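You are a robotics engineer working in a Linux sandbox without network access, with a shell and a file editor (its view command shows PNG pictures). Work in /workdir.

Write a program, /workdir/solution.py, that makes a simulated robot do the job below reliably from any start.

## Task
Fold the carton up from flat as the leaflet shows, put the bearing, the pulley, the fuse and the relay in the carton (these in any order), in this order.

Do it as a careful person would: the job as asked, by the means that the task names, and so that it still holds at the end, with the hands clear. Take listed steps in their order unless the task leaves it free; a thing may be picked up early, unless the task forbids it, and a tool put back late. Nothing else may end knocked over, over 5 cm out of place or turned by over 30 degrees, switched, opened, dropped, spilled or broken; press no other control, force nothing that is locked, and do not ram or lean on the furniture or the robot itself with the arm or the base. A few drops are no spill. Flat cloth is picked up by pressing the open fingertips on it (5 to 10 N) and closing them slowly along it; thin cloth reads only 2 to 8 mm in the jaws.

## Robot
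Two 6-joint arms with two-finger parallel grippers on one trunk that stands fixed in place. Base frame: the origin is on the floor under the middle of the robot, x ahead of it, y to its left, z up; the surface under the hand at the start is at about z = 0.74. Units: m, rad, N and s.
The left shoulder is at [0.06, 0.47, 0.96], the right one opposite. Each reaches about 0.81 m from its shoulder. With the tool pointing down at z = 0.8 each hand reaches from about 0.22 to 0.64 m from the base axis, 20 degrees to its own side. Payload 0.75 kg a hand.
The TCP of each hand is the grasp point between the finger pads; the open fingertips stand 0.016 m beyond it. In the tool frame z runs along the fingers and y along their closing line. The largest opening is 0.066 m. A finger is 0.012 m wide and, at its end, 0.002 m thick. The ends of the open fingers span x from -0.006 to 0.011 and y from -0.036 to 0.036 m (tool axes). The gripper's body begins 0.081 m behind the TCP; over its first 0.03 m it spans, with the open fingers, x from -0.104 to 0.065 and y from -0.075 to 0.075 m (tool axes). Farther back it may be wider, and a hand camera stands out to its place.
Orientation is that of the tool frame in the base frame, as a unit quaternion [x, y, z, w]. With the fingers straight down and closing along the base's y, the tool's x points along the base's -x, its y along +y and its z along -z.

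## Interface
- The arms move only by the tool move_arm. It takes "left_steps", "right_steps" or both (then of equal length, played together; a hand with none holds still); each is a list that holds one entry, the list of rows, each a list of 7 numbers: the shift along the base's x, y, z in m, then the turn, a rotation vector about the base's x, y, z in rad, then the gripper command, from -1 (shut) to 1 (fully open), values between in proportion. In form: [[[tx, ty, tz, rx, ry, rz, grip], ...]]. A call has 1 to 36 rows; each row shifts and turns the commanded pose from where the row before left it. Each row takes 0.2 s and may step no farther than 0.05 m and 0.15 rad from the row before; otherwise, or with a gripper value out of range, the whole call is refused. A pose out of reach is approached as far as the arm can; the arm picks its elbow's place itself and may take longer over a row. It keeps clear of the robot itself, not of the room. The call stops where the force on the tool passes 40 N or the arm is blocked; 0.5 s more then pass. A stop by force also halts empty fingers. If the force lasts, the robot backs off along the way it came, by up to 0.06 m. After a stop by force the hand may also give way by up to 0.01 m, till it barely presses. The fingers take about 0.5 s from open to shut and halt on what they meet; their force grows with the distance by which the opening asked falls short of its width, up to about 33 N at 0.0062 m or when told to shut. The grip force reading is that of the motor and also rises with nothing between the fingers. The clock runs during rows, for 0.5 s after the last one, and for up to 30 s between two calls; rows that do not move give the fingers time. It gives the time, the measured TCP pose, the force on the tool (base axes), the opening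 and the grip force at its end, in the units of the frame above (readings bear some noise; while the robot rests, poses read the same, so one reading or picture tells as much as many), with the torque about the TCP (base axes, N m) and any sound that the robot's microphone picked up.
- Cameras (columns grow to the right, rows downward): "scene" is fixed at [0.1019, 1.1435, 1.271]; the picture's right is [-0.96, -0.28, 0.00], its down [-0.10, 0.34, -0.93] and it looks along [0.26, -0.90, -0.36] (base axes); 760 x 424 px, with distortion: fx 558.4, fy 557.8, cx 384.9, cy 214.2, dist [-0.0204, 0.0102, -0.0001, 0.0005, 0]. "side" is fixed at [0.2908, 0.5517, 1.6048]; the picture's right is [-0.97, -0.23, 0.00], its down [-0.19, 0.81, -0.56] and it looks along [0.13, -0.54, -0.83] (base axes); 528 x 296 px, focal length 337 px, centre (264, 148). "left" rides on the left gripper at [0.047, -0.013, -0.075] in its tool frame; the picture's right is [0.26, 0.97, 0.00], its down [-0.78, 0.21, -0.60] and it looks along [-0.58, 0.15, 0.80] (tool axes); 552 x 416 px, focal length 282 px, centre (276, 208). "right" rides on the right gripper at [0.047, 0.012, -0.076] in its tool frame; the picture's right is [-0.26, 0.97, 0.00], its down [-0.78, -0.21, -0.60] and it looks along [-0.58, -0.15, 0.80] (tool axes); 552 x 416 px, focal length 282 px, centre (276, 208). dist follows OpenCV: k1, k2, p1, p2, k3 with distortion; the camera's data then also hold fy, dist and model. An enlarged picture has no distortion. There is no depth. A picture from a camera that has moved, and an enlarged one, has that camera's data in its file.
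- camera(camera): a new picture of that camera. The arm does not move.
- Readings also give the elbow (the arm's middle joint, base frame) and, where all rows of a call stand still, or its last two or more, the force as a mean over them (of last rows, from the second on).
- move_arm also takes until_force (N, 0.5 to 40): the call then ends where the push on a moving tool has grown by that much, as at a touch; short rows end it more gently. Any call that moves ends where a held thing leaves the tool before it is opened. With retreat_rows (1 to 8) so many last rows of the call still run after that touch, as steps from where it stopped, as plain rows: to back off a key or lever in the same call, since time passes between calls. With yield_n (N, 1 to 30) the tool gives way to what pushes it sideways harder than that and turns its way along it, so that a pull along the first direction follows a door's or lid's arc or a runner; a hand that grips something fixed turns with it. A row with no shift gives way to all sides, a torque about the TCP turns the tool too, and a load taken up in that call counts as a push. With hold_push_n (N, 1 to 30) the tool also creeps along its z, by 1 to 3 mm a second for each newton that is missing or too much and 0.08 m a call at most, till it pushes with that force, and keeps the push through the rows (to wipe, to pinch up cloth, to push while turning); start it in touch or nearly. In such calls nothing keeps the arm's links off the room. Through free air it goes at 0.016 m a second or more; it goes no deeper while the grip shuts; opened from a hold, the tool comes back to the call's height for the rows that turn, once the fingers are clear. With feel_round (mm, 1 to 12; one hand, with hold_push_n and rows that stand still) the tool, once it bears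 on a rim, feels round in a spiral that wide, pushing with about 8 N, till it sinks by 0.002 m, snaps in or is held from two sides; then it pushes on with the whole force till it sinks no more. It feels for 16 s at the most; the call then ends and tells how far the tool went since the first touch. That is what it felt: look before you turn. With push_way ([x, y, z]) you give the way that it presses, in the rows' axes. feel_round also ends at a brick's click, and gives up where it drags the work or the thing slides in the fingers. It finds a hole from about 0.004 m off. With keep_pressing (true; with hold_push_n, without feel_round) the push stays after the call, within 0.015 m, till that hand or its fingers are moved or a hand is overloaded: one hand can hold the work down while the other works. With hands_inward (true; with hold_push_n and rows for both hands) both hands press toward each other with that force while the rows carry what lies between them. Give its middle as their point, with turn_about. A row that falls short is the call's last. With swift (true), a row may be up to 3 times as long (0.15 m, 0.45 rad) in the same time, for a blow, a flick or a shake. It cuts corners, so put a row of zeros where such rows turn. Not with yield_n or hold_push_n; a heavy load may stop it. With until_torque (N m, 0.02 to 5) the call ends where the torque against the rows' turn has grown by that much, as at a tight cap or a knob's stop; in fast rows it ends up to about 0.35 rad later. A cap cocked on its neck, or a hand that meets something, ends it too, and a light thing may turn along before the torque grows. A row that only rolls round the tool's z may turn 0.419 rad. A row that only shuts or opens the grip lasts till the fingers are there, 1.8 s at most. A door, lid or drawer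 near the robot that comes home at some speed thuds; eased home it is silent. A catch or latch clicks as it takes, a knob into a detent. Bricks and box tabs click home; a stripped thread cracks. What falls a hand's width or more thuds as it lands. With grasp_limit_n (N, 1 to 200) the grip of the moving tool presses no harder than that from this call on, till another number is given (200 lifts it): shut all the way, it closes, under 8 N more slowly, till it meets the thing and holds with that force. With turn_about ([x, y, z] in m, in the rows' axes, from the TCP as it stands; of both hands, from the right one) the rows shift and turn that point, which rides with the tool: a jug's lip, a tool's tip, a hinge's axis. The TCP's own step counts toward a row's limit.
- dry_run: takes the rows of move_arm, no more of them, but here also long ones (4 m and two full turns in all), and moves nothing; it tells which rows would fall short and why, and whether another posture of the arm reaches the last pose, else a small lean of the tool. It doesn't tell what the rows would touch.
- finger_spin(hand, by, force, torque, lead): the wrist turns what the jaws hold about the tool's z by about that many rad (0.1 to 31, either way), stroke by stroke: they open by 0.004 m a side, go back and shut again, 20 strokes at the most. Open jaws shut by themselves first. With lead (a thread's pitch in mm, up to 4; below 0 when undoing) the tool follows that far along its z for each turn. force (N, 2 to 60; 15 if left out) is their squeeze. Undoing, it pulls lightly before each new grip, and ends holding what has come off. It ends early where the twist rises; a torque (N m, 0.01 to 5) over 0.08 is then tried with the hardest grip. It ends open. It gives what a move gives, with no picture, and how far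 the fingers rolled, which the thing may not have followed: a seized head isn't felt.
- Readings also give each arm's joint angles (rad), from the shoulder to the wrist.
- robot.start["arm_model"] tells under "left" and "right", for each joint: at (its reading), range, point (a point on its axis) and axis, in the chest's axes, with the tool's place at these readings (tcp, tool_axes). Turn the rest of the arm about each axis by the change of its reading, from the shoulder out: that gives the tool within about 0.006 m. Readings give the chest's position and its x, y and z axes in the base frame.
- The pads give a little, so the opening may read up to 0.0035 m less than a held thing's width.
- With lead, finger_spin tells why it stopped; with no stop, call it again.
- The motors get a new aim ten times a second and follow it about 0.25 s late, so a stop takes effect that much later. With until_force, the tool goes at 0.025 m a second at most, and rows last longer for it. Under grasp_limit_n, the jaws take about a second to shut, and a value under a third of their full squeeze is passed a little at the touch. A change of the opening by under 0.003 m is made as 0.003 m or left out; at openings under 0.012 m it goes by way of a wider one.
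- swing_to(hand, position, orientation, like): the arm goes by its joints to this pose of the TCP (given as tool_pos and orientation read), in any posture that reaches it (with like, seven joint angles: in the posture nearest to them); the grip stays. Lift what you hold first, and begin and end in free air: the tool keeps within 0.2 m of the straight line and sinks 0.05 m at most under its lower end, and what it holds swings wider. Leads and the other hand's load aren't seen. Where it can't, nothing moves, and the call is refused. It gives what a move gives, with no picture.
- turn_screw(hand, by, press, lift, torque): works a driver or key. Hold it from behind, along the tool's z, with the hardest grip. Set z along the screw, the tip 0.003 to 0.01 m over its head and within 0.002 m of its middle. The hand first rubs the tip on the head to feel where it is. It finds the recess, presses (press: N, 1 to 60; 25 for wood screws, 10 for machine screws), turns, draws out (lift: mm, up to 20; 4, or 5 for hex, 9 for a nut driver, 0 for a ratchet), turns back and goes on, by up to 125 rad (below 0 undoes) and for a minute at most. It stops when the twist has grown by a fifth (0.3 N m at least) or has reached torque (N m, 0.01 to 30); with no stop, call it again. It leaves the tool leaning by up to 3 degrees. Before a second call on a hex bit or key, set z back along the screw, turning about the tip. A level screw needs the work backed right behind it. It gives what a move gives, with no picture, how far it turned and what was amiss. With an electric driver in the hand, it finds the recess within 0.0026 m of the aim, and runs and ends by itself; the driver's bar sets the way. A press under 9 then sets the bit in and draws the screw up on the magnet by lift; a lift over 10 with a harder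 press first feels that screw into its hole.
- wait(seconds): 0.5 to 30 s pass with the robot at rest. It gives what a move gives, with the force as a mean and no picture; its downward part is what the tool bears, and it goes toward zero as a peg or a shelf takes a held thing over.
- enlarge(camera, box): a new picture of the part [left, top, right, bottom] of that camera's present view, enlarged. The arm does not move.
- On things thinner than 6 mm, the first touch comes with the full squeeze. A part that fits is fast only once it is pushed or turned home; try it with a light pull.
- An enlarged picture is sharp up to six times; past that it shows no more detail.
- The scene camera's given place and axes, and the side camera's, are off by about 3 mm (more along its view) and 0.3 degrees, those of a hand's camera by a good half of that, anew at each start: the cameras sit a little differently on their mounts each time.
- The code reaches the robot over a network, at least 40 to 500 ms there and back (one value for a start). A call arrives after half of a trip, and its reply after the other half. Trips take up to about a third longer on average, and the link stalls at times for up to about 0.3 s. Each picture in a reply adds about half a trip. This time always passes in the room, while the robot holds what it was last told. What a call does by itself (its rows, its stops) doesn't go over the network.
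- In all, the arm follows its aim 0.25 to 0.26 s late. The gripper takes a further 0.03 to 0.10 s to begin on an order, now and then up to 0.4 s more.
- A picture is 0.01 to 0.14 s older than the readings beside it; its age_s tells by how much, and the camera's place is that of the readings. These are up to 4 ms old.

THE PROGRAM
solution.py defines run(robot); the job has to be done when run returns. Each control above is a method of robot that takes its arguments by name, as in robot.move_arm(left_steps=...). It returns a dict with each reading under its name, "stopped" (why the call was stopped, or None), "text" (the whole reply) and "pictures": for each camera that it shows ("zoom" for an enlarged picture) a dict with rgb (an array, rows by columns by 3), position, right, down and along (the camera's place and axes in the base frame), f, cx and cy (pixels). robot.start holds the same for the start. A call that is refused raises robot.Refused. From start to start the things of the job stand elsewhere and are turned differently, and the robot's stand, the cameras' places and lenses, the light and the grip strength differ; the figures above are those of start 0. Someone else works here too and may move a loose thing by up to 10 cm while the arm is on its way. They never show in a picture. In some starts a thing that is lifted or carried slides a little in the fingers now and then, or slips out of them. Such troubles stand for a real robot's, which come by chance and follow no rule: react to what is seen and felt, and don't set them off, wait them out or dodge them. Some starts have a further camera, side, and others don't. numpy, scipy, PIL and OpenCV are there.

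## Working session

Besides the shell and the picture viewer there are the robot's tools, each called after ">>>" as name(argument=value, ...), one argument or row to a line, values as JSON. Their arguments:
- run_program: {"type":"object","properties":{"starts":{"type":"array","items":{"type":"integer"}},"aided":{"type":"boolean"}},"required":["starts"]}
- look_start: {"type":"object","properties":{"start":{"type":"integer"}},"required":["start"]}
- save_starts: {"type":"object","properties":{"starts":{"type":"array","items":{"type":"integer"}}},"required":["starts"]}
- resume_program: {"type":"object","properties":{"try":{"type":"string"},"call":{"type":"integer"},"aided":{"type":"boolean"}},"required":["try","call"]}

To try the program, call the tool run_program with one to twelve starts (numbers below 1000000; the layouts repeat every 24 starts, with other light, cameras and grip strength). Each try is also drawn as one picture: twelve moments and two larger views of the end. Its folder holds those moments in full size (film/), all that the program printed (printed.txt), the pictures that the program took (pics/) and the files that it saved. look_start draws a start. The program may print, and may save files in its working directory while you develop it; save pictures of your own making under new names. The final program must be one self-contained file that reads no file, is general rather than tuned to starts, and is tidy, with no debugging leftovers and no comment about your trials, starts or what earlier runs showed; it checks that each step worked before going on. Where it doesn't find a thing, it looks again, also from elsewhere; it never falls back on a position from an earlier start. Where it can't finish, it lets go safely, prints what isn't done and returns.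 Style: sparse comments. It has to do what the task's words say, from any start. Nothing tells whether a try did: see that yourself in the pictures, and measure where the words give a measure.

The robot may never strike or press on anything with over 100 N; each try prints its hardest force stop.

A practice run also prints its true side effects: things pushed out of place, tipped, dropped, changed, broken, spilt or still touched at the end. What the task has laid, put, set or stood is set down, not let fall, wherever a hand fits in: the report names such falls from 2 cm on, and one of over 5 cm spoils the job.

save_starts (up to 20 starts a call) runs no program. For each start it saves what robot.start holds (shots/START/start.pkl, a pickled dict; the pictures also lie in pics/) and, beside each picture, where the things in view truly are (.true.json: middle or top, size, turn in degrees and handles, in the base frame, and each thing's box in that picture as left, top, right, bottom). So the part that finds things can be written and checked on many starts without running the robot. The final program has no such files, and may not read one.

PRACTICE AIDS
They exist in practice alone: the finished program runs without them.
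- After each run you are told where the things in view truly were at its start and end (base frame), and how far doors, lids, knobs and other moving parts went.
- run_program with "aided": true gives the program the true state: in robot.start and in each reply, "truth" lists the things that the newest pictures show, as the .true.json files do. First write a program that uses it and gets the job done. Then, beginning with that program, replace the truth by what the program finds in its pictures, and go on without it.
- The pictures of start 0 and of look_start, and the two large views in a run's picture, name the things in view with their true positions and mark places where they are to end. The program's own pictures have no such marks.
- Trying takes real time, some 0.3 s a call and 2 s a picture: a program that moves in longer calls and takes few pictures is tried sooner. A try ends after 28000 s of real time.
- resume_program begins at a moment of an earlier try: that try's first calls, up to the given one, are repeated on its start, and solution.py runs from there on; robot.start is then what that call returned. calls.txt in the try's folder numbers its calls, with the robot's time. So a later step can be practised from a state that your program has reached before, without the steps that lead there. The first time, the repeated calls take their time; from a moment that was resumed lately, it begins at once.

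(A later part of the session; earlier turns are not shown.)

>>> run_program(
  starts=[168,169,170,171,172,173,174,175,176,177,178,179],
  aided=false,
)

```text
start 168: the program ran to its end; ended at 788 s after 460 calls; force stops 0; side effects: none; picture: runs/077_start168/film.png
truly, at the start (base frame, m): carton middle [0.379, 0.028, 0.741], turned -77.0 degrees; bearing middle [0.432, 0.333, 0.75], turned 131.0 degrees; carton inside top [0.383, 0.029, 0.743], turned -77.0 degrees; pulley middle [0.65, 0.175, 0.755], turned 73.0 degrees; fuse middle [0.265, -0.358, 0.754], turned 30.0 degrees; relay middle [0.457, -0.311, 0.756], turned -82.0 degrees; carton right wall top middle [0.419, -0.148, 0.741], turned to 0.0 degrees (shut 90.0, open 0.0); carton right outer wall middle [0.412, -0.116, 0.741], turned to 0.0 degrees (shut 90.0, open 0.0); carton right inner wall middle [0.426, -0.179, 0.741], turned to 0.0 degrees (shut 90.0, open 0.0); carton right front ear middle [0.311, -0.141, 0.741], turned to 0.0 degrees (shut 90.0, open 0.0); carton left outer wall middle [0.346, 0.171, 0.741], turned to 0.0 degrees (shut 90.0, open 0.0); carton left wall top middle [0.339, 0.203, 0.741], turned to 0.0 degrees (shut 90.0, open 0.0); carton left front ear middle [0.244, 0.15, 0.741], turned to 0.0 degrees (shut 90.0, open 0.0); carton right back ear middle [0.514, -0.095, 0.741], turned to 0.0 degrees (shut 90.0, open 0.0); carton front wall middle [0.276, 0.004, 0.741], turned to 0.0 degrees (shut 90.0, open 0.0); carton left inner wall middle [0.332, 0.234, 0.741], turned to 0.0 degrees (shut 90.0, open 0.0)
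truly, at the end (base frame, m): carton middle [0.41, 0.001, 0.741], turned -88.0 degrees; bearing middle [0.371, 0.058, 0.753], turned 140.0 degrees; carton inside top [0.414, 0.001, 0.743], turned -88.0 degrees; pulley middle [0.437, 0.059, 0.758], turned 81.0 degrees; fuse middle [0.411, -0.062, 0.757], turned 2.0 degrees; relay middle [0.422, -0.005, 0.759], turned 2.0 degrees; carton left wall top middle [0.405, 0.116, 0.799], turned to 92.1 degrees (shut 90.0, open 0.0); carton right wall top middle [0.415, -0.114, 0.799], turned to 92.2 degrees (shut 90.0, open 0.0); carton left outer wall middle [0.405, 0.119, 0.771], turned to 89.5 degrees (shut 90.0, open 0.0); carton right outer wall middle [0.415, -0.117, 0.771], turned to 89.5 degrees (shut 90.0, open 0.0); carton left inner wall middle [0.405, 0.112, 0.771], turned to 87.2 degrees (shut 90.0, open 0.0); carton left back ear middle [0.447, 0.118, 0.77], turned to 89.6 degrees (shut 90.0, open 0.0); carton right inner wall middle [0.415, -0.11, 0.771], turned to 87.1 degrees (shut 90.0, open 0.0); carton left front ear middle [0.363, 0.114, 0.77], turned to 89.6 degrees (shut 90.0, open 0.0); carton right front ear middle [0.373, -0.116, 0.77], turned to 89.6 degrees (shut 90.0, open 0.0); carton right back ear middle [0.457, -0.112, 0.77], turned to 89.6 degrees (shut 90.0, open 0.0)
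truly, parts that move: carton right wall top turns from 90 (shut) to 0 (open) degrees: 0 at the start, 0 to 99.5 on the way, 92.2 at the end; carton right outer wall turns from 90 (shut) to 0 (open) degrees: 0 at the start, -2.4 to 90.5 on the way, 89.5 at the end; carton right inner wall turns from 90 (shut) to 0 (open) degrees: 0 at the start, -0.2 to 110 on the way, 87.1 at the end; carton right front ear turns from 90 (shut) to 0 (open) degrees: 0 at the start, -72.8 to 90 on the way, 89.6 at the end; carton left outer wall turns from 90 (shut) to 0 (open) degrees: 0 at the start, -0.1 to 90.5 on the way, 89.5 at the end; carton left wall top turns from 90 (shut) to 0 (open) degrees: 0 at the start, 0 to 98.6 on the way, 92.1 at the end; carton left front ear turns from 90 (shut) to 0 (open) degrees: 0 at the start, -72.8 to 92.2 on the way, 89.6 at the end; carton right back ear turns from 90 (shut) to 0 (open) degrees: 0 at the start, -72.3 to 90 on the way, 89.6 at the end
The carton is folded and holds all four parts.

start 169: the program ran to its end; ended at 928 s after 477 calls; force stops 0; side effects: none; picture: runs/077_start169/film.png
truly, at the start (base frame, m): carton middle [0.515, -0.007, 0.741], turned -92.0 degrees; bearing middle [0.648, 0.269, 0.75], turned 8.0 degrees; carton inside top [0.519, -0.008, 0.743], turned -92.0 degrees; pulley middle [0.471, 0.318, 0.755], turned 171.0 degrees; fuse middle [0.408, -0.442, 0.754], turned -135.0 degrees; relay middle [0.593, -0.323, 0.756], turned 159.0 degrees; carton left front ear middle [0.416, 0.146, 0.741], turned to 0.0 degrees (shut 90.0, open 0.0); carton left wall top middle [0.522, 0.172, 0.741], turned to 0.0 degrees (shut 90.0, open 0.0); carton left outer wall middle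 [0.521, 0.14, 0.741], turned to 0.0 degrees (shut 90.0, open 0.0); carton left inner wall middle [0.523, 0.204, 0.741], turned to 0.0 degrees (shut 90.0, open 0.0); carton right front ear middle [0.404, -0.153, 0.741], turned to 0.0 degrees (shut 90.0, open 0.0); carton front wall middle [0.409, -0.003, 0.741], turned to 0.0 degrees (shut 90.0, open 0.0); carton right inner wall middle [0.506, -0.219, 0.741], turned to 0.0 degrees (shut 90.0, open 0.0); carton right wall top middle [0.507, -0.187, 0.741], turned to 0.0 degrees (shut 90.0, open 0.0); carton right outer wall middle [0.509, -0.155, 0.741], turned to 0.0 degrees (shut 90.0, open 0.0); carton left back ear middle [0.625, 0.138, 0.741], turned to 0.0 degrees (shut 90.0, open 0.0)
truly, at the end (base frame, m): carton middle [0.394, -0.003, 0.741], turned -85.0 degrees; bearing middle [0.351, 0.05, 0.753], turned 19.0 degrees; carton inside top [0.398, -0.002, 0.743], turned -85.0 degrees; pulley middle [0.416, 0.055, 0.758], turned -175.0 degrees; fuse middle [0.396, -0.063, 0.757], turned -175.0 degrees; relay middle [0.382, -0.007, 0.759], turned -175.0 degrees; carton left wall top middle [0.385, 0.112, 0.799], turned to 92.8 degrees (shut 90.0, open 0.0); carton right wall top middle [0.403, -0.118, 0.799], turned to 92.6 degrees (shut 90.0, open 0.0); carton right outer wall middle [0.404, -0.121, 0.771], turned to 89.5 degrees (shut 90.0, open 0.0); carton left outer wall middle [0.384, 0.115, 0.771], turned to 89.5 degrees (shut 90.0, open 0.0); carton left inner wall middle [0.385, 0.108, 0.771], turned to 86.5 degrees (shut 90.0, open 0.0); carton right inner wall middle [0.403, -0.114, 0.771], turned to 86.7 degrees (shut 90.0, open 0.0); carton right front ear middle [0.361, -0.121, 0.77], turned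 to 89.6 degrees (shut 90.0, open 0.0); carton left back ear middle [0.427, 0.115, 0.77], turned to 89.6 degrees (shut 90.0, open 0.0); carton left front ear middle [0.342, 0.109, 0.77], turned to 89.6 degrees (shut 90.0, open 0.0); carton right back ear middle [0.445, -0.114, 0.77], turned to 89.6 degrees (shut 90.0, open 0.0)
truly, parts that move: carton left front ear turns from 90 (shut) to 0 (open) degrees: 0 at the start, -74.9 to 90 on the way, 89.6 at the end; carton left wall top turns from 90 (shut) to 0 (open) degrees: 0 at the start, 0 to 98.8 on the way, 92.8 at the end; carton left outer wall turns from 90 (shut) to 0 (open) degrees: 0 at the start, -0.2 to 90.5 on the way, 89.5 at the end; carton left inner wall turns from 90 (shut) to 0 (open) degrees: 0 at the start, -0.2 to 109.9 on the way, 86.5 at the end; carton right front ear turns from 90 (shut) to 0 (open) degrees: 0 at the start, -74.9 to 90 on the way, 89.6 at the end; carton front wall turns from 90 (shut) to 0 (open) degrees: 0 at the start, 0 to 160.3 on the way, 89.4 at the end; carton right inner wall turns from 90 (shut) to 0 (open) degrees: 0 at the start, 0 to 109.3 on the way, 86.7 at the end; carton right wall top turns from 90 (shut) to 0 (open) degrees: 0 at the start, 0 to 99.4 on the way, 92.6 at the end
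Trying to move the relay aside: the jaws missed the relay.
Trying to raise the back wall: the wall sprang too far back.
The carton is folded and holds all four parts.

start 170: the program ran to its end; ended at 836 s after 427 calls; force stops 0; side effects: none; picture: runs/077_start170/film.png
truly, at the start (base frame, m): carton middle [0.488, 0.025, 0.741], turned -107.0 degrees; bearing middle [0.485, 0.424, 0.75], turned -37.0 degrees; carton inside top [0.492, 0.024, 0.743], turned -107.0 degrees; pulley middle [0.416, 0.273, 0.755], turned 101.0 degrees; fuse middle [0.407, -0.311, 0.754], turned 73.0 degrees; relay middle [0.567, -0.322, 0.756], turned -113.0 degrees; carton right front ear middle [0.346, -0.089, 0.741], turned to 0.0 degrees (shut 90.0, open 0.0); carton left front ear middle [0.431, 0.198, 0.741], turned to 0.0 degrees (shut 90.0, open 0.0); carton front wall middle [0.387, 0.055, 0.741], turned to 0.0 degrees (shut 90.0, open 0.0); carton right inner wall middle [0.428, -0.178, 0.741], turned to 0.0 degrees (shut 90.0, open 0.0); carton right wall top middle [0.437, -0.148, 0.741], turned to 0.0 degrees (shut 90.0, open 0.0); carton right outer wall middle [0.446, -0.117, 0.741], turned to 0.0 degrees (shut 90.0, open 0.0); carton left outer wall middle [0.53, 0.166, 0.741], turned to 0.0 degrees (shut 90.0, open 0.0); carton left wall top middle [0.539, 0.197, 0.741], turned to 0.0 degrees (shut 90.0, open 0.0); carton left inner wall middle [0.548, 0.228, 0.741], turned to 0.0 degrees (shut 90.0, open 0.0); carton right back ear middle [0.545, -0.148, 0.741], turned to 0.0 degrees (shut 90.0, open 0.0)
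truly, at the end (base frame, m): carton middle [0.408, -0.007, 0.741], turned -90.0 degrees; bearing middle [0.37, 0.049, 0.753], turned -31.0 degrees; carton inside top [0.412, -0.007, 0.743], turned -90.0 degrees; pulley middle [0.437, 0.049, 0.758], turned 109.0 degrees; fuse middle [0.407, -0.067, 0.757], turned 0.0 degrees; relay middle [0.399, -0.011, 0.759], turned 179.0 degrees; carton right wall top middle [0.408, -0.122, 0.799], turned to 92.8 degrees (shut 90.0, open 0.0); carton left wall top middle [0.408, 0.108, 0.799], turned to 92.2 degrees (shut 90.0, open 0.0); carton right outer wall middle [0.408, -0.125, 0.771], turned to 89.5 degrees (shut 90.0, open 0.0); carton left outer wall middle [0.408, 0.112, 0.771], turned to 89.5 degrees (shut 90.0, open 0.0); carton right inner wall middle [0.408, -0.118, 0.771], turned to 86.5 degrees (shut 90.0, open 0.0); carton right front ear middle [0.366, -0.122, 0.77], turned to 89.6 degrees (shut 90.0, open 0.0); carton right back ear middle [0.45, -0.122, 0.77], turned to 89.6 degrees (shut 90.0, open 0.0); carton left inner wall middle [0.408, 0.105, 0.771], turned to 87.1 degrees (shut 90.0, open 0.0); carton left front ear middle [0.366, 0.108, 0.77], turned to 89.6 degrees (shut 90.0, open 0.0); carton left back ear middle [0.45, 0.108, 0.77], turned to 89.6 degrees (shut 90.0, open 0.0)
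truly, parts that move: carton right front ear turns from 90 (shut) to 0 (open) degrees: 0 at the start, -73.3 to 90 on the way, 89.6 at the end; carton left front ear turns from 90 (shut) to 0 (open) degrees: 0 at the start, -73.3 to 91.5 on the way, 89.6 at the end; carton front wall turns from 90 (shut) to 0 (open) degrees: 0 at the start, 0 to 159.8 on the way, 89.3 at the end; carton right inner wall turns from 90 (shut) to 0 (open) degrees: 0 at the start, 0 to 109.9 on the way, 86.5 at the end; carton right wall top turns from 90 (shut) to 0 (open) degrees: 0 at the start, 0 to 98.8 on the way, 92.8 at the end; carton right outer wall turns from 90 (shut) to 0 (open) degrees: 0 at the start, -2.9 to 90.5 on the way, 89.5 at the end; carton left outer wall turns from 90 (shut) to 0 (open) degrees: 0 at the start, -0.1 to 90.5 on the way, 89.5 at the end; carton left wall top turns from 90 (shut) to 0 (open) degrees: 0 at the start, 0 to 99.2 on the way, 92.2 at the end
The carton is folded and holds all four parts.

start 171: the program ran to its end; ended at 713 s after 415 calls; force stops 0; side effects: none; picture: runs/077_start171/film.png
truly, at the start (base frame, m): carton middle [0.465, -0.056, 0.741], turned -57.0 degrees; bearing middle [0.389, 0.422, 0.75], turned -73.0 degrees; carton inside top [0.468, -0.054, 0.743], turned -57.0 degrees; pulley middle [0.404, 0.302, 0.755], turned 175.0 degrees; fuse middle [0.515, -0.346, 0.754], turned -17.0 degrees; relay middle [0.548, -0.439, 0.756], turned -1.0 degrees; carton right front ear middle [0.457, -0.238, 0.741], turned to 0.0 degrees (shut 90.0, open 0.0); carton left inner wall middle [0.351, 0.122, 0.741], turned to 0.0 degrees (shut 90.0, open 0.0); carton left wall top middle [0.368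, 0.096, 0.741], turned to 0.0 degrees (shut 90.0, open 0.0); carton left outer wall middle [0.385, 0.068, 0.741], turned to 0.0 degrees (shut 90.0, open 0.0); carton right outer wall middle [0.544, -0.18, 0.741], turned to 0.0 degrees (shut 90.0, open 0.0); carton right wall top middle [0.561, -0.208, 0.741], turned to 0.0 degrees (shut 90.0, open 0.0); carton left front ear middle [0.296, 0.014, 0.741], turned to 0.0 degrees (shut 90.0, open 0.0); carton right inner wall middle [0.578, -0.235, 0.741], turned to 0.0 degrees (shut 90.0, open 0.0); carton front wall middle [0.376, -0.113, 0.741], turned to 0.0 degrees (shut 90.0, open 0.0); carton left back ear middle [0.472, 0.126, 0.741], turned to 0.0 degrees (shut 90.0, open 0.0)
truly, at the end (base frame, m): carton middle [0.406, 0.001, 0.741], turned -88.0 degrees; bearing middle [0.365, 0.054, 0.753], turned -63.0 degrees; carton inside top [0.41, 0.001, 0.743], turned -88.0 degrees; pulley middle [0.431, 0.057, 0.758], turned -179.0 degrees; fuse middle [0.401, -0.06, 0.757], turned 4.0 degrees; relay middle [0.41, -0.002, 0.759], turned 1.0 degrees; carton left wall top middle [0.402, 0.116, 0.799], turned to 92.1 degrees (shut 90.0, open 0.0); carton right wall top middle [0.411, -0.114, 0.799], turned to 92.0 degrees (shut 90.0, open 0.0); carton left outer wall middle [0.401, 0.119, 0.771], turned to 89.5 degrees (shut 90.0, open 0.0); carton right outer wall middle [0.411, -0.117, 0.771], turned to 89.5 degrees (shut 90.0, open 0.0); carton left inner wall middle [0.402, 0.112, 0.771], turned to 87.2 degrees (shut 90.0, open 0.0); carton left back ear middle [0.444, 0.118, 0.77], turned to 89.6 degrees (shut 90.0, open 0.0); carton right inner wall middle [0.411, -0.11, 0.771], turned to 87.3 degrees (shut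 90.0, open 0.0); carton left front ear middle [0.359, 0.114, 0.77], turned to 89.6 degrees (shut 90.0, open 0.0); carton right back ear middle [0.453, -0.112, 0.77], turned to 89.6 degrees (shut 90.0, open 0.0); carton right front ear middle [0.369, -0.116, 0.77], turned to 89.6 degrees (shut 90.0, open 0.0)
truly, parts that move: carton right front ear turns from 90 (shut) to 0 (open) degrees: 0 at the start, -75.2 to 90 on the way, 89.6 at the end; carton left inner wall turns from 90 (shut) to 0 (open) degrees: 0 at the start, 0 to 110.5 on the way, 87.2 at the end; carton left wall top turns from 90 (shut) to 0 (open) degrees: 0 at the start, -0.1 to 98.5 on the way, 92.1 at the end; carton left outer wall turns from 90 (shut) to 0 (open) degrees: 0 at the start, -0.1 to 90.8 on the way, 89.5 at the end; carton right outer wall turns from 90 (shut) to 0 (open) degrees: 0 at the start, -2.8 to 90.4 on the way, 89.5 at the end; carton right wall top turns from 90 (shut) to 0 (open) degrees: 0 at the start, 0 to 98.6 on the way, 92 at the end; carton left front ear turns from 90 (shut) to 0 (open) degrees: 0 at the start, -75.2 to 93.5 on the way, 89.6 at the end; carton right inner wall turns from 90 (shut) to 0 (open) degrees: 0 at the start, 0 to 113.2 on the way, 87.3 at the end
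The carton is folded and holds all four parts.

start 172: the program ran to its end; ended at 718 s after 429 calls; force stops 0; side effects: none; picture: runs/077_start172/film.png
truly, at the start (base frame, m): carton middle [0.412, -0.015, 0.741], turned -88.0 degrees; bearing middle [0.458, 0.274, 0.75], turned 107.0 degrees; carton inside top [0.416, -0.014, 0.743], turned -88.0 degrees; pulley middle [0.488, 0.381, 0.755], turned 166.0 degrees; fuse middle [0.283, -0.354, 0.754], turned 149.0 degrees; relay middle [0.627, -0.362, 0.756], turned 27.0 degrees; carton left front ear middle [0.302, 0.131, 0.741], turned to 0.0 degrees (shut 90.0, open 0.0); carton left outer wall middle [0.407, 0.133, 0.741], turned to 0.0 degrees (shut 90.0, open 0.0); carton left wall top middle [0.405, 0.165, 0.741], turned to 0.0 degrees (shut 90.0, open 0.0); carton front wall middle [0.307, -0.019, 0.741], turned to 0.0 degrees (shut 90.0, open 0.0); carton left inner wall middle [0.404, 0.197, 0.741], turned to 0.0 degrees (shut 90.0, open 0.0); carton right front ear middle [0.314, -0.168, 0.741], turned to 0.0 degrees (shut 90.0, open 0.0); carton left back ear middle [0.511, 0.139, 0.741], turned to 0.0 degrees (shut 90.0, open 0.0); carton right outer wall middle [0.418, -0.162, 0.741], turned to 0.0 degrees (shut 90.0, open 0.0); carton right wall top middle [0.42, -0.194, 0.741], turned to 0.0 degrees (shut 90.0, open 0.0); carton back wall middle [0.518, -0.01, 0.741], turned to 0.0 degrees (shut 90.0, open 0.0)
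truly, at the end (base frame, m): carton middle [0.403, 0.005, 0.741], turned -87.0 degrees; bearing middle [0.366, 0.061, 0.753], turned 117.0 degrees; carton inside top [0.407, 0.005, 0.743], turned -87.0 degrees; pulley middle [0.433, 0.064, 0.758], turned 180.0 degrees; fuse middle [0.405, -0.058, 0.757], turned -178.0 degrees; relay middle [0.411, 0.001, 0.759], turned 4.0 degrees; carton left wall top middle [0.398, 0.12, 0.799], turned to 91.9 degrees (shut 90.0, open 0.0); carton right wall top middle [0.408, -0.11, 0.799], turned to 91.8 degrees (shut 90.0, open 0.0); carton left outer wall middle [0.398, 0.123, 0.771], turned to 89.5 degrees (shut 90.0, open 0.0); carton right outer wall middle [0.408, -0.114, 0.771], turned to 89.5 degrees (shut 90.0, open 0.0); carton left inner wall middle [0.398, 0.116, 0.771], turned to 87.4 degrees (shut 90.0, open 0.0); carton right inner wall middle [0.408, -0.107, 0.771], turned to 87.5 degrees (shut 90.0, open 0.0); carton left back ear middle [0.44, 0.122, 0.77], turned to 89.6 degrees (shut 90.0, open 0.0); carton right front ear middle [0.366, -0.112, 0.77], turned to 89.6 degrees (shut 90.0, open 0.0); carton left front ear middle [0.356, 0.118, 0.77], turned to 89.6 degrees (shut 90.0, open 0.0); carton right back ear middle [0.45, -0.108, 0.77], turned to 89.6 degrees (shut 90.0, open 0.0)
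truly, parts that move: carton left front ear turns from 90 (shut) to 0 (open) degrees: 0 at the start, -74.3 to 93.1 on the way, 89.6 at the end; carton left outer wall turns from 90 (shut) to 0 (open) degrees: 0 at the start, -0.2 to 90.8 on the way, 89.5 at the end; carton left wall top turns from 90 (shut) to 0 (open) degrees: 0 at the start, 0 to 98 on the way, 91.9 at the end; carton front wall turns from 90 (shut) to 0 (open) degrees: 0 at the start, 0 to 160.2 on the way, 89.3 at the end; carton left inner wall turns from 90 (shut) to 0 (open) degrees: 0 at the start, -0.1 to 112.5 on the way, 87.4 at the end; carton right front ear turns from 90 (shut) to 0 (open) degrees: 0 at the start, -74.3 to 90 on the way, 89.6 at the end; carton left back ear turns from 90 (shut) to 0 (open) degrees: 0 at the start, -65.4 to 93.1 on the way, 89.6 at the end; carton right outer wall turns from 90 (shut) to 0 (open) degrees: 0 at the start, -2.7 to 90.5 on the way, 89.5 at the end
The carton is folded and holds all four parts.

start 173: the program ran to its end; ended at 756 s after 424 calls; force stops 0; side effects: none; picture: runs/077_start173/film.png
truly, at the start (base frame, m): carton middle [0.46, 0.031, 0.741], turned -97.0 degrees; bearing middle [0.559, 0.384, 0.75], turned 68.0 degrees; carton inside top [0.464, 0.03, 0.743], turned -97.0 degrees; pulley middle [0.34, 0.299, 0.755], turned -3.0 degrees; fuse middle [0.496, -0.313, 0.754], turned -29.0 degrees; relay middle [0.734, -0.326, 0.756], turned 86.0 degrees; carton left front ear middle [0.376, 0.193, 0.741], turned to 0.0 degrees (shut 90.0, open 0.0); carton left wall top middle [0.483, 0.209, 0.741], turned to 0.0 degrees (shut 90.0, open 0.0); carton right front ear middle [0.337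, -0.104, 0.741], turned to 0.0 degrees (shut 90.0, open 0.0); carton left outer wall middle [0.479, 0.177, 0.741], turned to 0.0 degrees (shut 90.0, open 0.0); carton left inner wall middle [0.487, 0.241, 0.741], turned to 0.0 degrees (shut 90.0, open 0.0); carton front wall middle [0.355, 0.045, 0.741], turned to 0.0 degrees (shut 90.0, open 0.0); carton right outer wall middle [0.441, -0.115, 0.741], turned to 0.0 degrees (shut 90.0, open 0.0); carton right wall top middle [0.436, -0.147, 0.741], turned to 0.0 degrees (shut 90.0, open 0.0); carton right inner wall middle [0.432, -0.179, 0.741], turned to 0.0 degrees (shut 90.0, open 0.0); carton left back ear middle [0.583, 0.166, 0.741], turned to 0.0 degrees (shut 90.0, open 0.0)
truly, at the end (base frame, m): carton middle [0.406, -0.007, 0.741], turned -90.0 degrees; bearing middle [0.37, 0.049, 0.753], turned 78.0 degrees; carton inside top [0.41, -0.007, 0.743], turned -90.0 degrees; pulley middle [0.435, 0.049, 0.758], turned 8.0 degrees; fuse middle [0.402, -0.065, 0.757], turned 0.0 degrees; relay middle [0.411, -0.009, 0.759], turned 0.0 degrees; carton left wall top middle [0.405, 0.108, 0.799], turned to 92.2 degrees (shut 90.0, open 0.0); carton right wall top middle [0.407, -0.122, 0.799], turned to 92.5 degrees (shut 90.0, open 0.0); carton left outer wall middle [0.405, 0.112, 0.771], turned to 89.5 degrees (shut 90.0, open 0.0); carton right outer wall middle [0.407, -0.125, 0.771], turned to 89.5 degrees (shut 90.0, open 0.0); carton left inner wall middle [0.405, 0.105, 0.771], turned to 87.1 degrees (shut 90.0, open 0.0); carton right inner wall middle [0.407, -0.118, 0.771], turned to 86.8 degrees (shut 90.0, open 0.0); carton right front ear middle [0.365, -0.122, 0.77], turned to 89.6 degrees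 (shut 90.0, open 0.0); carton left front ear middle [0.363, 0.108, 0.77], turned to 89.6 degrees (shut 90.0, open 0.0); carton left back ear middle [0.447, 0.109, 0.77], turned to 89.6 degrees (shut 90.0, open 0.0); carton right back ear middle [0.449, -0.122, 0.77], turned to 89.6 degrees (shut 90.0, open 0.0)
truly, parts that move: carton left front ear turns from 90 (shut) to 0 (open) degrees: 0 at the start, -76.5 to 90.1 on the way, 89.6 at the end; carton left wall top turns from 90 (shut) to 0 (open) degrees: 0 at the start, 0 to 98.5 on the way, 92.2 at the end; carton right front ear turns from 90 (shut) to 0 (open) degrees: 0 at the start, -76.5 to 90 on the way, 89.6 at the end; carton left outer wall turns from 90 (shut) to 0 (open) degrees: 0 at the start, -0.1 to 90.5 on the way, 89.5 at the end; carton left inner wall turns from 90 (shut) to 0 (open) degrees: 0 at the start, 0 to 112.4 on the way, 87.1 at the end; carton front wall turns from 90 (shut) to 0 (open) degrees: 0 at the start, 0 to 160.7 on the way, 89.3 at the end; carton right outer wall turns from 90 (shut) to 0 (open) degrees: 0 at the start, -3 to 90.5 on the way, 89.5 at the end; carton right wall top turns from 90 (shut) to 0 (open) degrees: 0 at the start, 0 to 98.4 on the way, 92.5 at the end
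The carton is folded and holds all four parts.

start 174: the program ran to its end; ended at 843 s after 464 calls; force stops 0; side effects: none; picture: runs/077_start174/film.png
truly, at the start (base frame, m): carton middle [0.473, 0.042, 0.741], turned -106.0 degrees; bearing middle [0.63, 0.309, 0.75], turned 70.0 degrees; carton inside top [0.477, 0.041, 0.743], turned -106.0 degrees; pulley middle [0.53, 0.348, 0.755], turned -167.0 degrees; fuse middle [0.344, -0.254, 0.754], turned -55.0 degrees; relay middle [0.432, -0.324, 0.756], turned 77.0 degrees; carton left front ear middle [0.413, 0.214, 0.741], turned to 0.0 degrees (shut 90.0, open 0.0); carton front wall middle [0.371, 0.071, 0.741], turned to 0.0 degrees (shut 90.0, open 0.0); carton left outer wall middle [0.513, 0.184, 0.741], turned to 0.0 degrees (shut 90.0, open 0.0); carton left wall top middle [0.522, 0.215, 0.741], turned to 0.0 degrees (shut 90.0, open 0.0); carton left inner wall middle [0.531, 0.246, 0.741], turned to 0.0 degrees (shut 90.0, open 0.0); carton right front ear middle [0.332, -0.074, 0.741], turned to 0.0 degrees (shut 90.0, open 0.0); carton right wall top middle [0.424, -0.131, 0.741], turned to 0.0 degrees (shut 90.0, open 0.0); carton right inner wall middle [0.415, -0.162, 0.741], turned to 0.0 degrees (shut 90.0, open 0.0); carton right outer wall middle [0.433, -0.1, 0.741], turned to 0.0 degrees (shut 90.0, open 0.0); carton left back ear middle [0.614, 0.157, 0.741], turned to 0.0 degrees (shut 90.0, open 0.0)
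truly, at the end (base frame, m): carton middle [0.399, 0.002, 0.741], turned -88.0 degrees; bearing middle [0.363, 0.056, 0.753], turned 87.0 degrees; carton inside top [0.403, 0.002, 0.743], turned -88.0 degrees; pulley middle [0.428, 0.058, 0.758], turned -162.0 degrees; fuse middle [0.395, -0.059, 0.757], turned 3.0 degrees; relay middle [0.403, -0.002, 0.759], turned 2.0 degrees; carton left wall top middle [0.395, 0.117, 0.799], turned to 91.7 degrees (shut 90.0, open 0.0); carton right wall top middle [0.402, -0.113, 0.799], turned to 92.8 degrees (shut 90.0, open 0.0); carton left outer wall middle [0.395, 0.12, 0.771], turned to 89.5 degrees (shut 90.0, open 0.0); carton right outer wall middle [0.402, -0.117, 0.771], turned to 89.5 degrees (shut 90.0, open 0.0); carton left inner wall middle [0.396, 0.113, 0.771], turned to 87.6 degrees (shut 90.0, open 0.0); carton right inner wall middle [0.402, -0.11, 0.771], turned to 86.5 degrees (shut 90.0, open 0.0); carton left front ear middle [0.353, 0.116, 0.77], turned to 89.6 degrees (shut 90.0, open 0.0); carton left back ear middle [0.438, 0.118, 0.77], turned to 89.6 degrees (shut 90.0, open 0.0); carton right front ear middle [0.36, -0.115, 0.77], turned to 89.6 degrees (shut 90.0, open 0.0); carton right back ear middle [0.444, -0.112, 0.77], turned to 89.6 degrees (shut 90.0, open 0.0)
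truly, parts that move: carton left front ear turns from 90 (shut) to 0 (open) degrees: 0 at the start, -73.5 to 90 on the way, 89.6 at the end; carton front wall turns from 90 (shut) to 0 (open) degrees: 0 at the start, 0 to 159.9 on the way, 89.3 at the end; carton left outer wall turns from 90 (shut) to 0 (open) degrees: 0 at the start, -0.1 to 90.5 on the way, 89.5 at the end; carton left wall top turns from 90 (shut) to 0 (open) degrees: 0 at the start, 0 to 98.8 on the way, 91.7 at the end; carton left inner wall turns from 90 (shut) to 0 (open) degrees: 0 at the start, -0.1 to 111.5 on the way, 87.6 at the end; carton right front ear turns from 90 (shut) to 0 (open) degrees: 0 at the start, -73.5 to 90 on the way, 89.6 at the end; carton right wall top turns from 90 (shut) to 0 (open) degrees: 0 at the start, -0.8 to 99 on the way, 92.8 at the end; carton right inner wall turns from 90 (shut) to 0 (open) degrees: 0 at the start, 0 to 109.3 on the way, 86.5 at the end
The carton is folded and holds all four parts.

start 175: the program ran to its end; ended at 975 s after 574 calls; force stops 2, the hardest at 40 N; side effects: none; picture: runs/077_start175/film.png
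truly, at the start (base frame, m): carton middle [0.424, -0.059, 0.741], turned 86.0 degrees; bearing middle [0.265, 0.394, 0.75], turned -20.0 degrees; carton inside top [0.42, -0.058, 0.743], turned 86.0 degrees; pulley middle [0.443, 0.343, 0.755], turned -75.0 degrees; fuse middle [0.557, -0.304, 0.754], turned -150.0 degrees; relay middle [0.277, -0.263, 0.756], turned -42.0 degrees; carton right back ear middle [0.331, 0.098, 0.741], turned to 0.0 degrees (shut 90.0, open 0.0); carton left back ear middle [0.309, -0.2, 0.741], turned to 0.0 degrees (shut 90.0, open 0.0); carton back wall middle [0.319, -0.051, 0.741], turned to 0.0 degrees (shut 90.0, open 0.0); carton right wall top middle [0.438, 0.121, 0.741], turned to 0.0 degrees (shut 90.0, open 0.0); carton right inner wall middle [0.44, 0.152, 0.741], turned to 0.0 degrees (shut 90.0, open 0.0); carton right outer wall middle [0.435, 0.088, 0.741], turned to 0.0 degrees (shut 90.0, open 0.0); carton left outer wall middle [0.413, -0.206, 0.741], turned to 0.0 degrees (shut 90.0, open 0.0); carton left wall top middle [0.411, -0.238, 0.741], turned to 0.0 degrees (shut 90.0, open 0.0); carton left inner wall middle [0.409, -0.27, 0.741], turned to 0.0 degrees (shut 90.0, open 0.0); carton left front ear middle [0.517, -0.215, 0.741], turned to 0.0 degrees (shut 90.0, open 0.0)
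truly, at the end (base frame, m): carton middle [0.418, 0.016, 0.741], turned 93.0 degrees; bearing middle [0.377, 0.069, 0.753], turned 4.0 degrees; carton inside top [0.414, 0.015, 0.743], turned 93.0 degrees; pulley middle [0.44, 0.073, 0.758], turned -64.0 degrees; fuse middle [0.416, -0.045, 0.757], turned -176.0 degrees; relay middle [0.425, 0.014, 0.759], turned 0.0 degrees; carton right wall top middle [0.411, 0.131, 0.799], turned to 92.0 degrees (shut 90.0, open 0.0); carton left wall top middle [0.424, -0.099, 0.799], turned to 92.0 degrees (shut 90.0, open 0.0); carton right outer wall middle [0.411, 0.134, 0.771], turned to 89.5 degrees (shut 90.0, open 0.0); carton left outer wall middle [0.424, -0.103, 0.771], turned to 89.5 degrees (shut 90.0, open 0.0); carton right inner wall middle [0.412, 0.127, 0.771], turned to 87.3 degrees (shut 90.0, open 0.0); carton right front ear middle [0.454, 0.133, 0.77], turned to 89.6 degrees (shut 90.0, open 0.0); carton left inner wall middle [0.423, -0.096, 0.771], turned to 87.3 degrees (shut 90.0, open 0.0); carton right back ear middle [0.369, 0.128, 0.77], turned to 89.6 degrees (shut 90.0, open 0.0); carton left back ear middle [0.382, -0.101, 0.77], turned to 89.6 degrees (shut 90.0, open 0.0); carton left front ear middle [0.466, -0.097, 0.77], turned to 89.6 degrees (shut 90.0, open 0.0)
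truly, parts that move: carton right back ear turns from 90 (shut) to 0 (open) degrees: 0 at the start, -74.5 to 90.2 on the way, 89.6 at the end; carton left back ear turns from 90 (shut) to 0 (open) degrees: 0 at the start, -74.5 to 90 on the way, 89.6 at the end; carton back wall turns from 90 (shut) to 0 (open) degrees: 0 at the start, 0 to 160.2 on the way, 89.3 at the end; carton right wall top turns from 90 (shut) to 0 (open) degrees: 0 at the start, -0.1 to 98 on the way, 92 at the end; carton right inner wall turns from 90 (shut) to 0 (open) degrees: 0 at the start, -0.4 to 111.8 on the way, 87.3 at the end; carton right outer wall turns from 90 (shut) to 0 (open) degrees: 0 at the start, -0.2 to 90.5 on the way, 89.5 at the end; carton left outer wall turns from 90 (shut) to 0 (open) degrees: 0 at the start, -2.3 to 90.5 on the way, 89.5 at the end; carton left wall top turns from 90 (shut) to 0 (open) degrees: 0 at the start, -12.4 to 95.8 on the way, 92 at the end
Trying to roll the right end over: the tabs did not click home.
Trying to roll the right end over: stopped in row 2 (right hand): the force on the tool passed its limit at 40 N (the readings are from after the stop).
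Trying to roll the right end over: stopped in row 1 (right hand): the force on the tool passed its limit at 40 N (the readings are from after the stop).
Trying to put the fuse in the carton: stopped in row 5 (right hand): the held thing left the tool.
The carton is folded and holds all four parts.

start 176: the program ran to its end; ended at 845 s after 448 calls; force stops 0; side effects: none; picture: runs/077_start176/film.png
truly, at the start (base frame, m): carton middle [0.444, 0.073, 0.741], turned 90.0 degrees; bearing middle [0.476, 0.395, 0.75], turned 97.0 degrees; carton inside top [0.44, 0.073, 0.743], turned 90.0 degrees; pulley middle [0.643, 0.161, 0.755], turned -118.0 degrees; fuse middle [0.393, -0.399, 0.754], turned -10.0 degrees; relay middle [0.546, -0.268, 0.756], turned -18.0 degrees; carton right back ear middle [0.339, 0.222, 0.741], turned to 0.0 degrees (shut 90.0, open 0.0); carton right outer wall middle [0.443, 0.221, 0.741], turned to 0.0 degrees (shut 90.0, open 0.0); carton left inner wall middle [0.446, -0.138, 0.741], turned to 0.0 degrees (shut 90.0, open 0.0); carton right wall top middle [0.443, 0.253, 0.741], turned to 0.0 degrees (shut 90.0, open 0.0); carton left wall top middle [0.445, -0.107, 0.741], turned to 0.0 degrees (shut 90.0, open 0.0); carton left back ear middle [0.341, -0.077, 0.741], turned to 0.0 degrees (shut 90.0, open 0.0); carton right inner wall middle [0.442, 0.285, 0.741], turned to 0.0 degrees (shut 90.0, open 0.0); carton back wall middle [0.338, 0.072, 0.741], turned to 0.0 degrees (shut 90.0, open 0.0); carton left outer wall middle [0.445, -0.074, 0.741], turned to 0.0 degrees (shut 90.0, open 0.0); carton right front ear middle [0.547, 0.224, 0.741], turned to 0.0 degrees (shut 90.0, open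 0.0)
truly, at the end (base frame, m): carton middle [0.407, 0.003, 0.741], turned 92.0 degrees; bearing middle [0.37, 0.058, 0.753], turned 109.0 degrees; carton inside top [0.403, 0.003, 0.743], turned 92.0 degrees; pulley middle [0.434, 0.061, 0.758], turned -109.0 degrees; fuse middle [0.4, -0.057, 0.757], turned 2.0 degrees; relay middle [0.411, 0.0, 0.759], turned 0.0 degrees; carton left wall top middle [0.411, -0.112, 0.799], turned to 92.9 degrees (shut 90.0, open 0.0); carton right wall top middle [0.403, 0.118, 0.8], turned to 87.8 degrees (shut 90.0, open 0.0); carton left outer wall middle [0.411, -0.115, 0.771], turned to 89.5 degrees (shut 90.0, open 0.0); carton right outer wall middle [0.403, 0.122, 0.771], turned to 89.5 degrees (shut 90.0, open 0.0); carton left inner wall middle [0.411, -0.108, 0.771], turned to 86.4 degrees (shut 90.0, open 0.0); carton left back ear middle [0.369, -0.113, 0.77], turned to 89.6 degrees (shut 90.0, open 0.0); carton right inner wall middle [0.403, 0.115, 0.771], turned to 91.5 degrees (shut 90.0, open 0.0); carton left front ear middle [0.453, -0.11, 0.77], turned to 89.6 degrees (shut 90.0, open 0.0); carton right front ear middle [0.445, 0.12, 0.77], turned to 89.6 degrees (shut 90.0, open 0.0); carton right back ear middle [0.361, 0.117, 0.77], turned to 89.6 degrees (shut 90.0, open 0.0)
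truly, parts that move: carton right back ear turns from 90 (shut) to 0 (open) degrees: 0 at the start, -73.1 to 90.1 on the way, 89.6 at the end; carton right outer wall turns from 90 (shut) to 0 (open) degrees: 0 at the start, -0.2 to 90.5 on the way, 89.5 at the end; carton left inner wall turns from 90 (shut) to 0 (open) degrees: 0 at the start, 0 to 111.1 on the way, 86.4 at the end; carton right wall top turns from 90 (shut) to 0 (open) degrees: 0 at the start, 0 to 98.5 on the way, 87.8 at the end; carton left wall top turns from 90 (shut) to 0 (open) degrees: 0 at the start, 0 to 98.7 on the way, 92.9 at the end; carton left back ear turns from 90 (shut) to 0 (open) degrees: 0 at the start, -73.1 to 90 on the way, 89.6 at the end; carton right inner wall turns from 90 (shut) to 0 (open) degrees: 0 at the start, -0.1 to 110.5 on the way, 91.5 at the end; carton back wall turns from 90 (shut) to 0 (open) degrees: 0 at the start, 0 to 159.8 on the way, 89.3 at the end
The carton is folded and holds all four parts.

start 177: the program ran to its end; ended at 781 s after 418 calls; force stops 0; side effects: none; picture: runs/077_start177/film.png
truly, at the start (base frame, m): carton middle [0.457, 0.055, 0.741], turned 105.0 degrees; bearing middle [0.325, 0.465, 0.75], turned 128.0 degrees; carton inside top [0.453, 0.054, 0.743], turned 105.0 degrees; pulley middle [0.439, 0.418, 0.755], turned 60.0 degrees; fuse middle [0.346, -0.43, 0.754], turned -28.0 degrees; relay middle [0.585, -0.326, 0.756], turned -21.0 degrees; carton right inner wall middle [0.402, 0.259, 0.741], turned to 0.0 degrees (shut 90.0, open 0.0); carton right wall top middle [0.41, 0.229, 0.741], turned to 0.0 degrees (shut 90.0, open 0.0); carton right outer wall middle [0.418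, 0.197, 0.741], turned to 0.0 degrees (shut 90.0, open 0.0); carton right back ear middle [0.317, 0.172, 0.741], turned to 0.0 degrees (shut 90.0, open 0.0); carton right front ear middle [0.519, 0.226, 0.741], turned to 0.0 degrees (shut 90.0, open 0.0); carton back wall middle [0.354, 0.027, 0.741], turned to 0.0 degrees (shut 90.0, open 0.0); carton left back ear middle [0.395, -0.117, 0.741], turned to 0.0 degrees (shut 90.0, open 0.0); carton front wall middle [0.559, 0.082, 0.741], turned to 0.0 degrees (shut 90.0, open 0.0); carton left outer wall middle [0.495, -0.088, 0.741], turned to 0.0 degrees (shut 90.0, open 0.0); carton left wall top middle [0.503, -0.119, 0.741], turned to 0.0 degrees (shut 90.0, open 0.0)
truly, at the end (base frame, m): carton middle [0.4, -0.001, 0.741], turned 93.0 degrees; bearing middle [0.36, 0.057, 0.753], turned 136.0 degrees; carton inside top [0.396, -0.001, 0.743], turned 93.0 degrees; pulley middle [0.425, 0.058, 0.758], turned 72.0 degrees; fuse middle [0.395, -0.061, 0.757], turned 2.0 degrees; relay middle [0.405, -0.004, 0.759], turned 3.0 degrees; carton right wall top middle [0.394, 0.114, 0.799], turned to 91.3 degrees (shut 90.0, open 0.0); carton left wall top middle [0.405, -0.116, 0.799], turned to 92.6 degrees (shut 90.0, open 0.0); carton right outer wall middle [0.394, 0.117, 0.771], turned to 89.5 degrees (shut 90.0, open 0.0); carton left outer wall middle [0.405, -0.119, 0.771], turned to 89.5 degrees (shut 90.0, open 0.0); carton right inner wall middle [0.394, 0.11, 0.771], turned to 88.0 degrees (shut 90.0, open 0.0); carton left inner wall middle [0.405, -0.112, 0.771], turned to 86.7 degrees (shut 90.0, open 0.0); carton right front ear middle [0.436, 0.116, 0.77], turned to 89.6 degrees (shut 90.0,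 open 0.0); carton left back ear middle [0.363, -0.118, 0.77], turned to 89.6 degrees (shut 90.0, open 0.0); carton right back ear middle [0.352, 0.112, 0.77], turned to 89.6 degrees (shut 90.0, open 0.0); carton left front ear middle [0.447, -0.114, 0.77], turned to 89.6 degrees (shut 90.0, open 0.0)
truly, parts that move: carton right inner wall turns from 90 (shut) to 0 (open) degrees: 0 at the start, -0.2 to 111.4 on the way, 88 at the end; carton right wall top turns from 90 (shut) to 0 (open) degrees: 0 at the start, 0 to 99.1 on the way, 91.3 at the end; carton right outer wall turns from 90 (shut) to 0 (open) degrees: 0 at the start, -0.2 to 90.6 on the way, 89.5 at the end; carton right back ear turns from 90 (shut) to 0 (open) degrees: 0 at the start, -74.5 to 92.4 on the way, 89.6 at the end; carton right front ear turns from 90 (shut) to 0 (open) degrees: 0 at the start, -60.5 to 92.3 on the way, 89.6 at the end; carton back wall turns from 90 (shut) to 0 (open) degrees: 0 at the start, 0 to 160.2 on the way, 89.3 at the end; carton left back ear turns from 90 (shut) to 0 (open) degrees: 0 at the start, -74.5 to 90 on the way, 89.6 at the end; carton front wall turns from 90 (shut) to 0 (open) degrees: 0 at the start, 0 to 156.6 on the way, 89.3 at the end
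Trying to put the fuse in the carton: stopped in row 6 (right hand): the held thing left the tool.
The carton is folded and holds all four parts.

start 178: the program ran to its end; ended at 885 s after 452 calls; force stops 0; side effects: none; picture: runs/077_start178/film.png
truly, at the start (base frame, m): carton middle [0.411, -0.012, 0.741], turned -109.0 degrees; bearing middle [0.311, 0.418, 0.75], turned -43.0 degrees; carton inside top [0.414, -0.013, 0.743], turned -109.0 degrees; pulley middle [0.347, 0.306, 0.755], turned -117.0 degrees; fuse middle [0.392, -0.296, 0.754], turned -19.0 degrees; relay middle [0.589, -0.386, 0.756], turned 122.0 degrees; carton right outer wall middle [0.363, -0.152, 0.741], turned to 0.0 degrees (shut 90.0, open 0.0); carton right wall top middle [0.353, -0.182, 0.741], turned to 0.0 degrees (shut 90.0, open 0.0); carton right front ear middle [0.264, -0.12, 0.741], turned to 0.0 degrees (shut 90.0, open 0.0); carton right inner wall middle [0.342, -0.213, 0.741], turned to 0.0 degrees (shut 90.0, open 0.0); carton right back ear middle [0.461, -0.187, 0.741], turned to 0.0 degrees (shut 90.0, open 0.0); carton front wall middle [0.311, 0.022, 0.741], turned to 0.0 degrees (shut 90.0, open 0.0); carton left front ear middle [0.36, 0.163, 0.741], turned to 0.0 degrees (shut 90.0, open 0.0); carton back wall middle [0.511, -0.046, 0.741], turned to 0.0 degrees (shut 90.0, open 0.0); carton left outer wall middle [0.458, 0.127, 0.741], turned to 0.0 degrees (shut 90.0, open 0.0); carton left wall top middle [0.469, 0.158, 0.741], turned to 0.0 degrees (shut 90.0, open 0.0)
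truly, at the end (base frame, m): carton middle [0.404, 0.004, 0.741], turned -87.0 degrees; bearing middle [0.366, 0.06, 0.753], turned -29.0 degrees; carton inside top [0.408, 0.004, 0.743], turned -87.0 degrees; pulley middle [0.431, 0.061, 0.758], turned -106.0 degrees; fuse middle [0.4, -0.057, 0.757], turned 3.0 degrees; relay middle [0.393, -0.001, 0.759], turned -177.0 degrees; carton left wall top middle [0.399, 0.119, 0.799], turned to 91.7 degrees (shut 90.0, open 0.0); carton right wall top middle [0.409, -0.111, 0.799], turned to 92.8 degrees (shut 90.0, open 0.0); carton left outer wall middle [0.398, 0.122, 0.771], turned to 89.5 degrees (shut 90.0, open 0.0); carton right outer wall middle [0.409, -0.114, 0.771], turned to 89.5 degrees (shut 90.0, open 0.0); carton left inner wall middle [0.399, 0.115, 0.771], turned to 87.6 degrees (shut 90.0, open 0.0); carton left back ear middle [0.441, 0.121, 0.77], turned to 89.6 degrees (shut 90.0, open 0.0); carton left front ear middle [0.356, 0.117, 0.77], turned to 89.6 degrees (shut 90.0, open 0.0); carton right inner wall middle [0.409, -0.107, 0.771], turned to 86.5 degrees (shut 90.0, open 0.0); carton right front ear middle [0.367, -0.113, 0.77], turned to 89.6 degrees (shut 90.0, open 0.0); carton right back ear middle [0.451, -0.109, 0.77], turned to 89.6 degrees (shut 90.0, open 0.0)
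truly, parts that move: carton right outer wall turns from 90 (shut) to 0 (open) degrees: 0 at the start, -2.6 to 90.5 on the way, 89.5 at the end; carton right wall top turns from 90 (shut) to 0 (open) degrees: 0 at the start, 0 to 98.5 on the way, 92.8 at the end; carton right front ear turns from 90 (shut) to 0 (open) degrees: 0 at the start, -73.5 to 90 on the way, 89.6 at the end; carton right inner wall turns from 90 (shut) to 0 (open) degrees: 0 at the start, 0 to 110.2 on the way, 86.5 at the end; carton right back ear turns from 90 (shut) to 0 (open) degrees: 0 at the start, -67.9 to 90 on the way, 89.6 at the end; carton front wall turns from 90 (shut) to 0 (open) degrees: 0 at the start, 0 to 160 on the way, 89.3 at the end; carton left front ear turns from 90 (shut) to 0 (open) degrees: 0 at the start, -73.5 to 90.1 on the way, 89.6 at the end; carton back wall turns from 90 (shut) to 0 (open) degrees: 0 at the start, 0 to 158.9 on the way, 89.3 at the end
Trying to raise the back wall: the wall sprang too far back.
The carton is folded and holds all four parts.

start 179: the program ran to its end; ended at 877 s after 491 calls; force stops 0; side effects: none; picture: runs/077_start179/film.png
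truly, at the start (base frame, m): carton middle [0.491, -0.047, 0.741], turned 97.0 degrees; bearing middle [0.455, 0.407, 0.75], turned 85.0 degrees; carton inside top [0.487, -0.048, 0.743], turned 97.0 degrees; pulley middle [0.501, 0.31, 0.755], turned 110.0 degrees; fuse middle [0.485, -0.372, 0.754], turned 13.0 degrees; relay middle [0.371, -0.32, 0.756], turned -169.0 degrees; carton right back ear middle [0.37, 0.089, 0.741], turned to 0.0 degrees (shut 90.0, open 0.0); carton right wall top middle [0.47, 0.131, 0.741], turned to 0.0 degrees (shut 90.0, open 0.0); carton right inner wall middle [0.466, 0.163, 0.741], turned to 0.0 degrees (shut 90.0, open 0.0); carton left back ear middle [0.405, -0.208, 0.741], turned to 0.0 degrees (shut 90.0, open 0.0); carton right outer wall middle [0.474, 0.099, 0.741], turned to 0.0 degrees (shut 90.0, open 0.0); carton back wall middle [0.386, -0.06, 0.741], turned to 0.0 degrees (shut 90.0, open 0.0); carton left outer wall middle [0.509, -0.194, 0.741], turned to 0.0 degrees (shut 90.0, open 0.0); carton left wall top middle [0.512, -0.226, 0.741], turned to 0.0 degrees (shut 90.0, open 0.0); carton left inner wall middle [0.516, -0.257, 0.741], turned to 0.0 degrees (shut 90.0, open 0.0); carton right front ear middle [0.577, 0.114, 0.741], turned to 0.0 degrees (shut 90.0, open 0.0)
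truly, at the end (base frame, m): carton middle [0.398, 0.004, 0.741], turned 92.0 degrees; bearing middle [0.354, 0.056, 0.753], turned 97.0 degrees; carton inside top [0.394, 0.004, 0.743], turned 92.0 degrees; pulley middle [0.427, 0.062, 0.758], turned 119.0 degrees; fuse middle [0.395, -0.056, 0.757], turned 0.0 degrees; relay middle [0.383, 0.004, 0.759], turned -179.0 degrees; carton left wall top middle [0.401, -0.111, 0.799], turned to 91.8 degrees (shut 90.0, open 0.0); carton right wall top middle [0.395, 0.119, 0.799], turned to 91.1 degrees (shut 90.0, open 0.0); carton left outer wall middle [0.401, -0.114, 0.771], turned to 89.5 degrees (shut 90.0, open 0.0); carton right outer wall middle [0.394, 0.123, 0.771], turned to 89.5 degrees (shut 90.0, open 0.0); carton left inner wall middle [0.401, -0.107, 0.771], turned to 87.5 degrees (shut 90.0, open 0.0); carton right inner wall middle [0.395, 0.116, 0.771], turned to 88.2 degrees (shut 90.0, open 0.0); carton left back ear middle [0.359, -0.112, 0.77], turned to 89.6 degrees (shut 90.0, open 0.0); carton right front ear middle [0.437, 0.12, 0.77], turned to 89.6 degrees (shut 90.0, open 0.0); carton left front ear middle [0.443, -0.11, 0.77], turned to 89.6 degrees (shut 90.0, open 0.0); carton right back ear middle [0.352, 0.118, 0.77], turned to 89.6 degrees (shut 90.0, open 0.0)
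truly, parts that move: carton right back ear turns from 90 (shut) to 0 (open) degrees: 0 at the start, -73.7 to 90.4 on the way, 89.6 at the end; carton right wall top turns from 90 (shut) to 0 (open) degrees: 0 at the start, -13.9 to 99.4 on the way, 91.1 at the end; carton right inner wall turns from 90 (shut) to 0 (open) degrees: 0 at the start, -5.1 to 115.4 on the way, 88.2 at the end; carton left back ear turns from 90 (shut) to 0 (open) degrees: 0 at the start, -73.7 to 90 on the way, 89.6 at the end; carton right outer wall turns from 90 (shut) to 0 (open) degrees: 0 at the start, -0.2 to 90.5 on the way, 89.5 at the end; carton back wall turns from 90 (shut) to 0 (open) degrees: 0 at the start, 0 to 159.9 on the way, 89.3 at the end; carton left outer wall turns from 90 (shut) to 0 (open) degrees: 0 at the start, -2.3 to 90.5 on the way, 89.5 at the end; carton left wall top turns from 90 (shut) to 0 (open) degrees: 0 at the start, 0 to 98.7 on the way, 91.8 at the end
Trying to roll the left end over: the end sprang open.
The carton is folded and holds all four parts.
```

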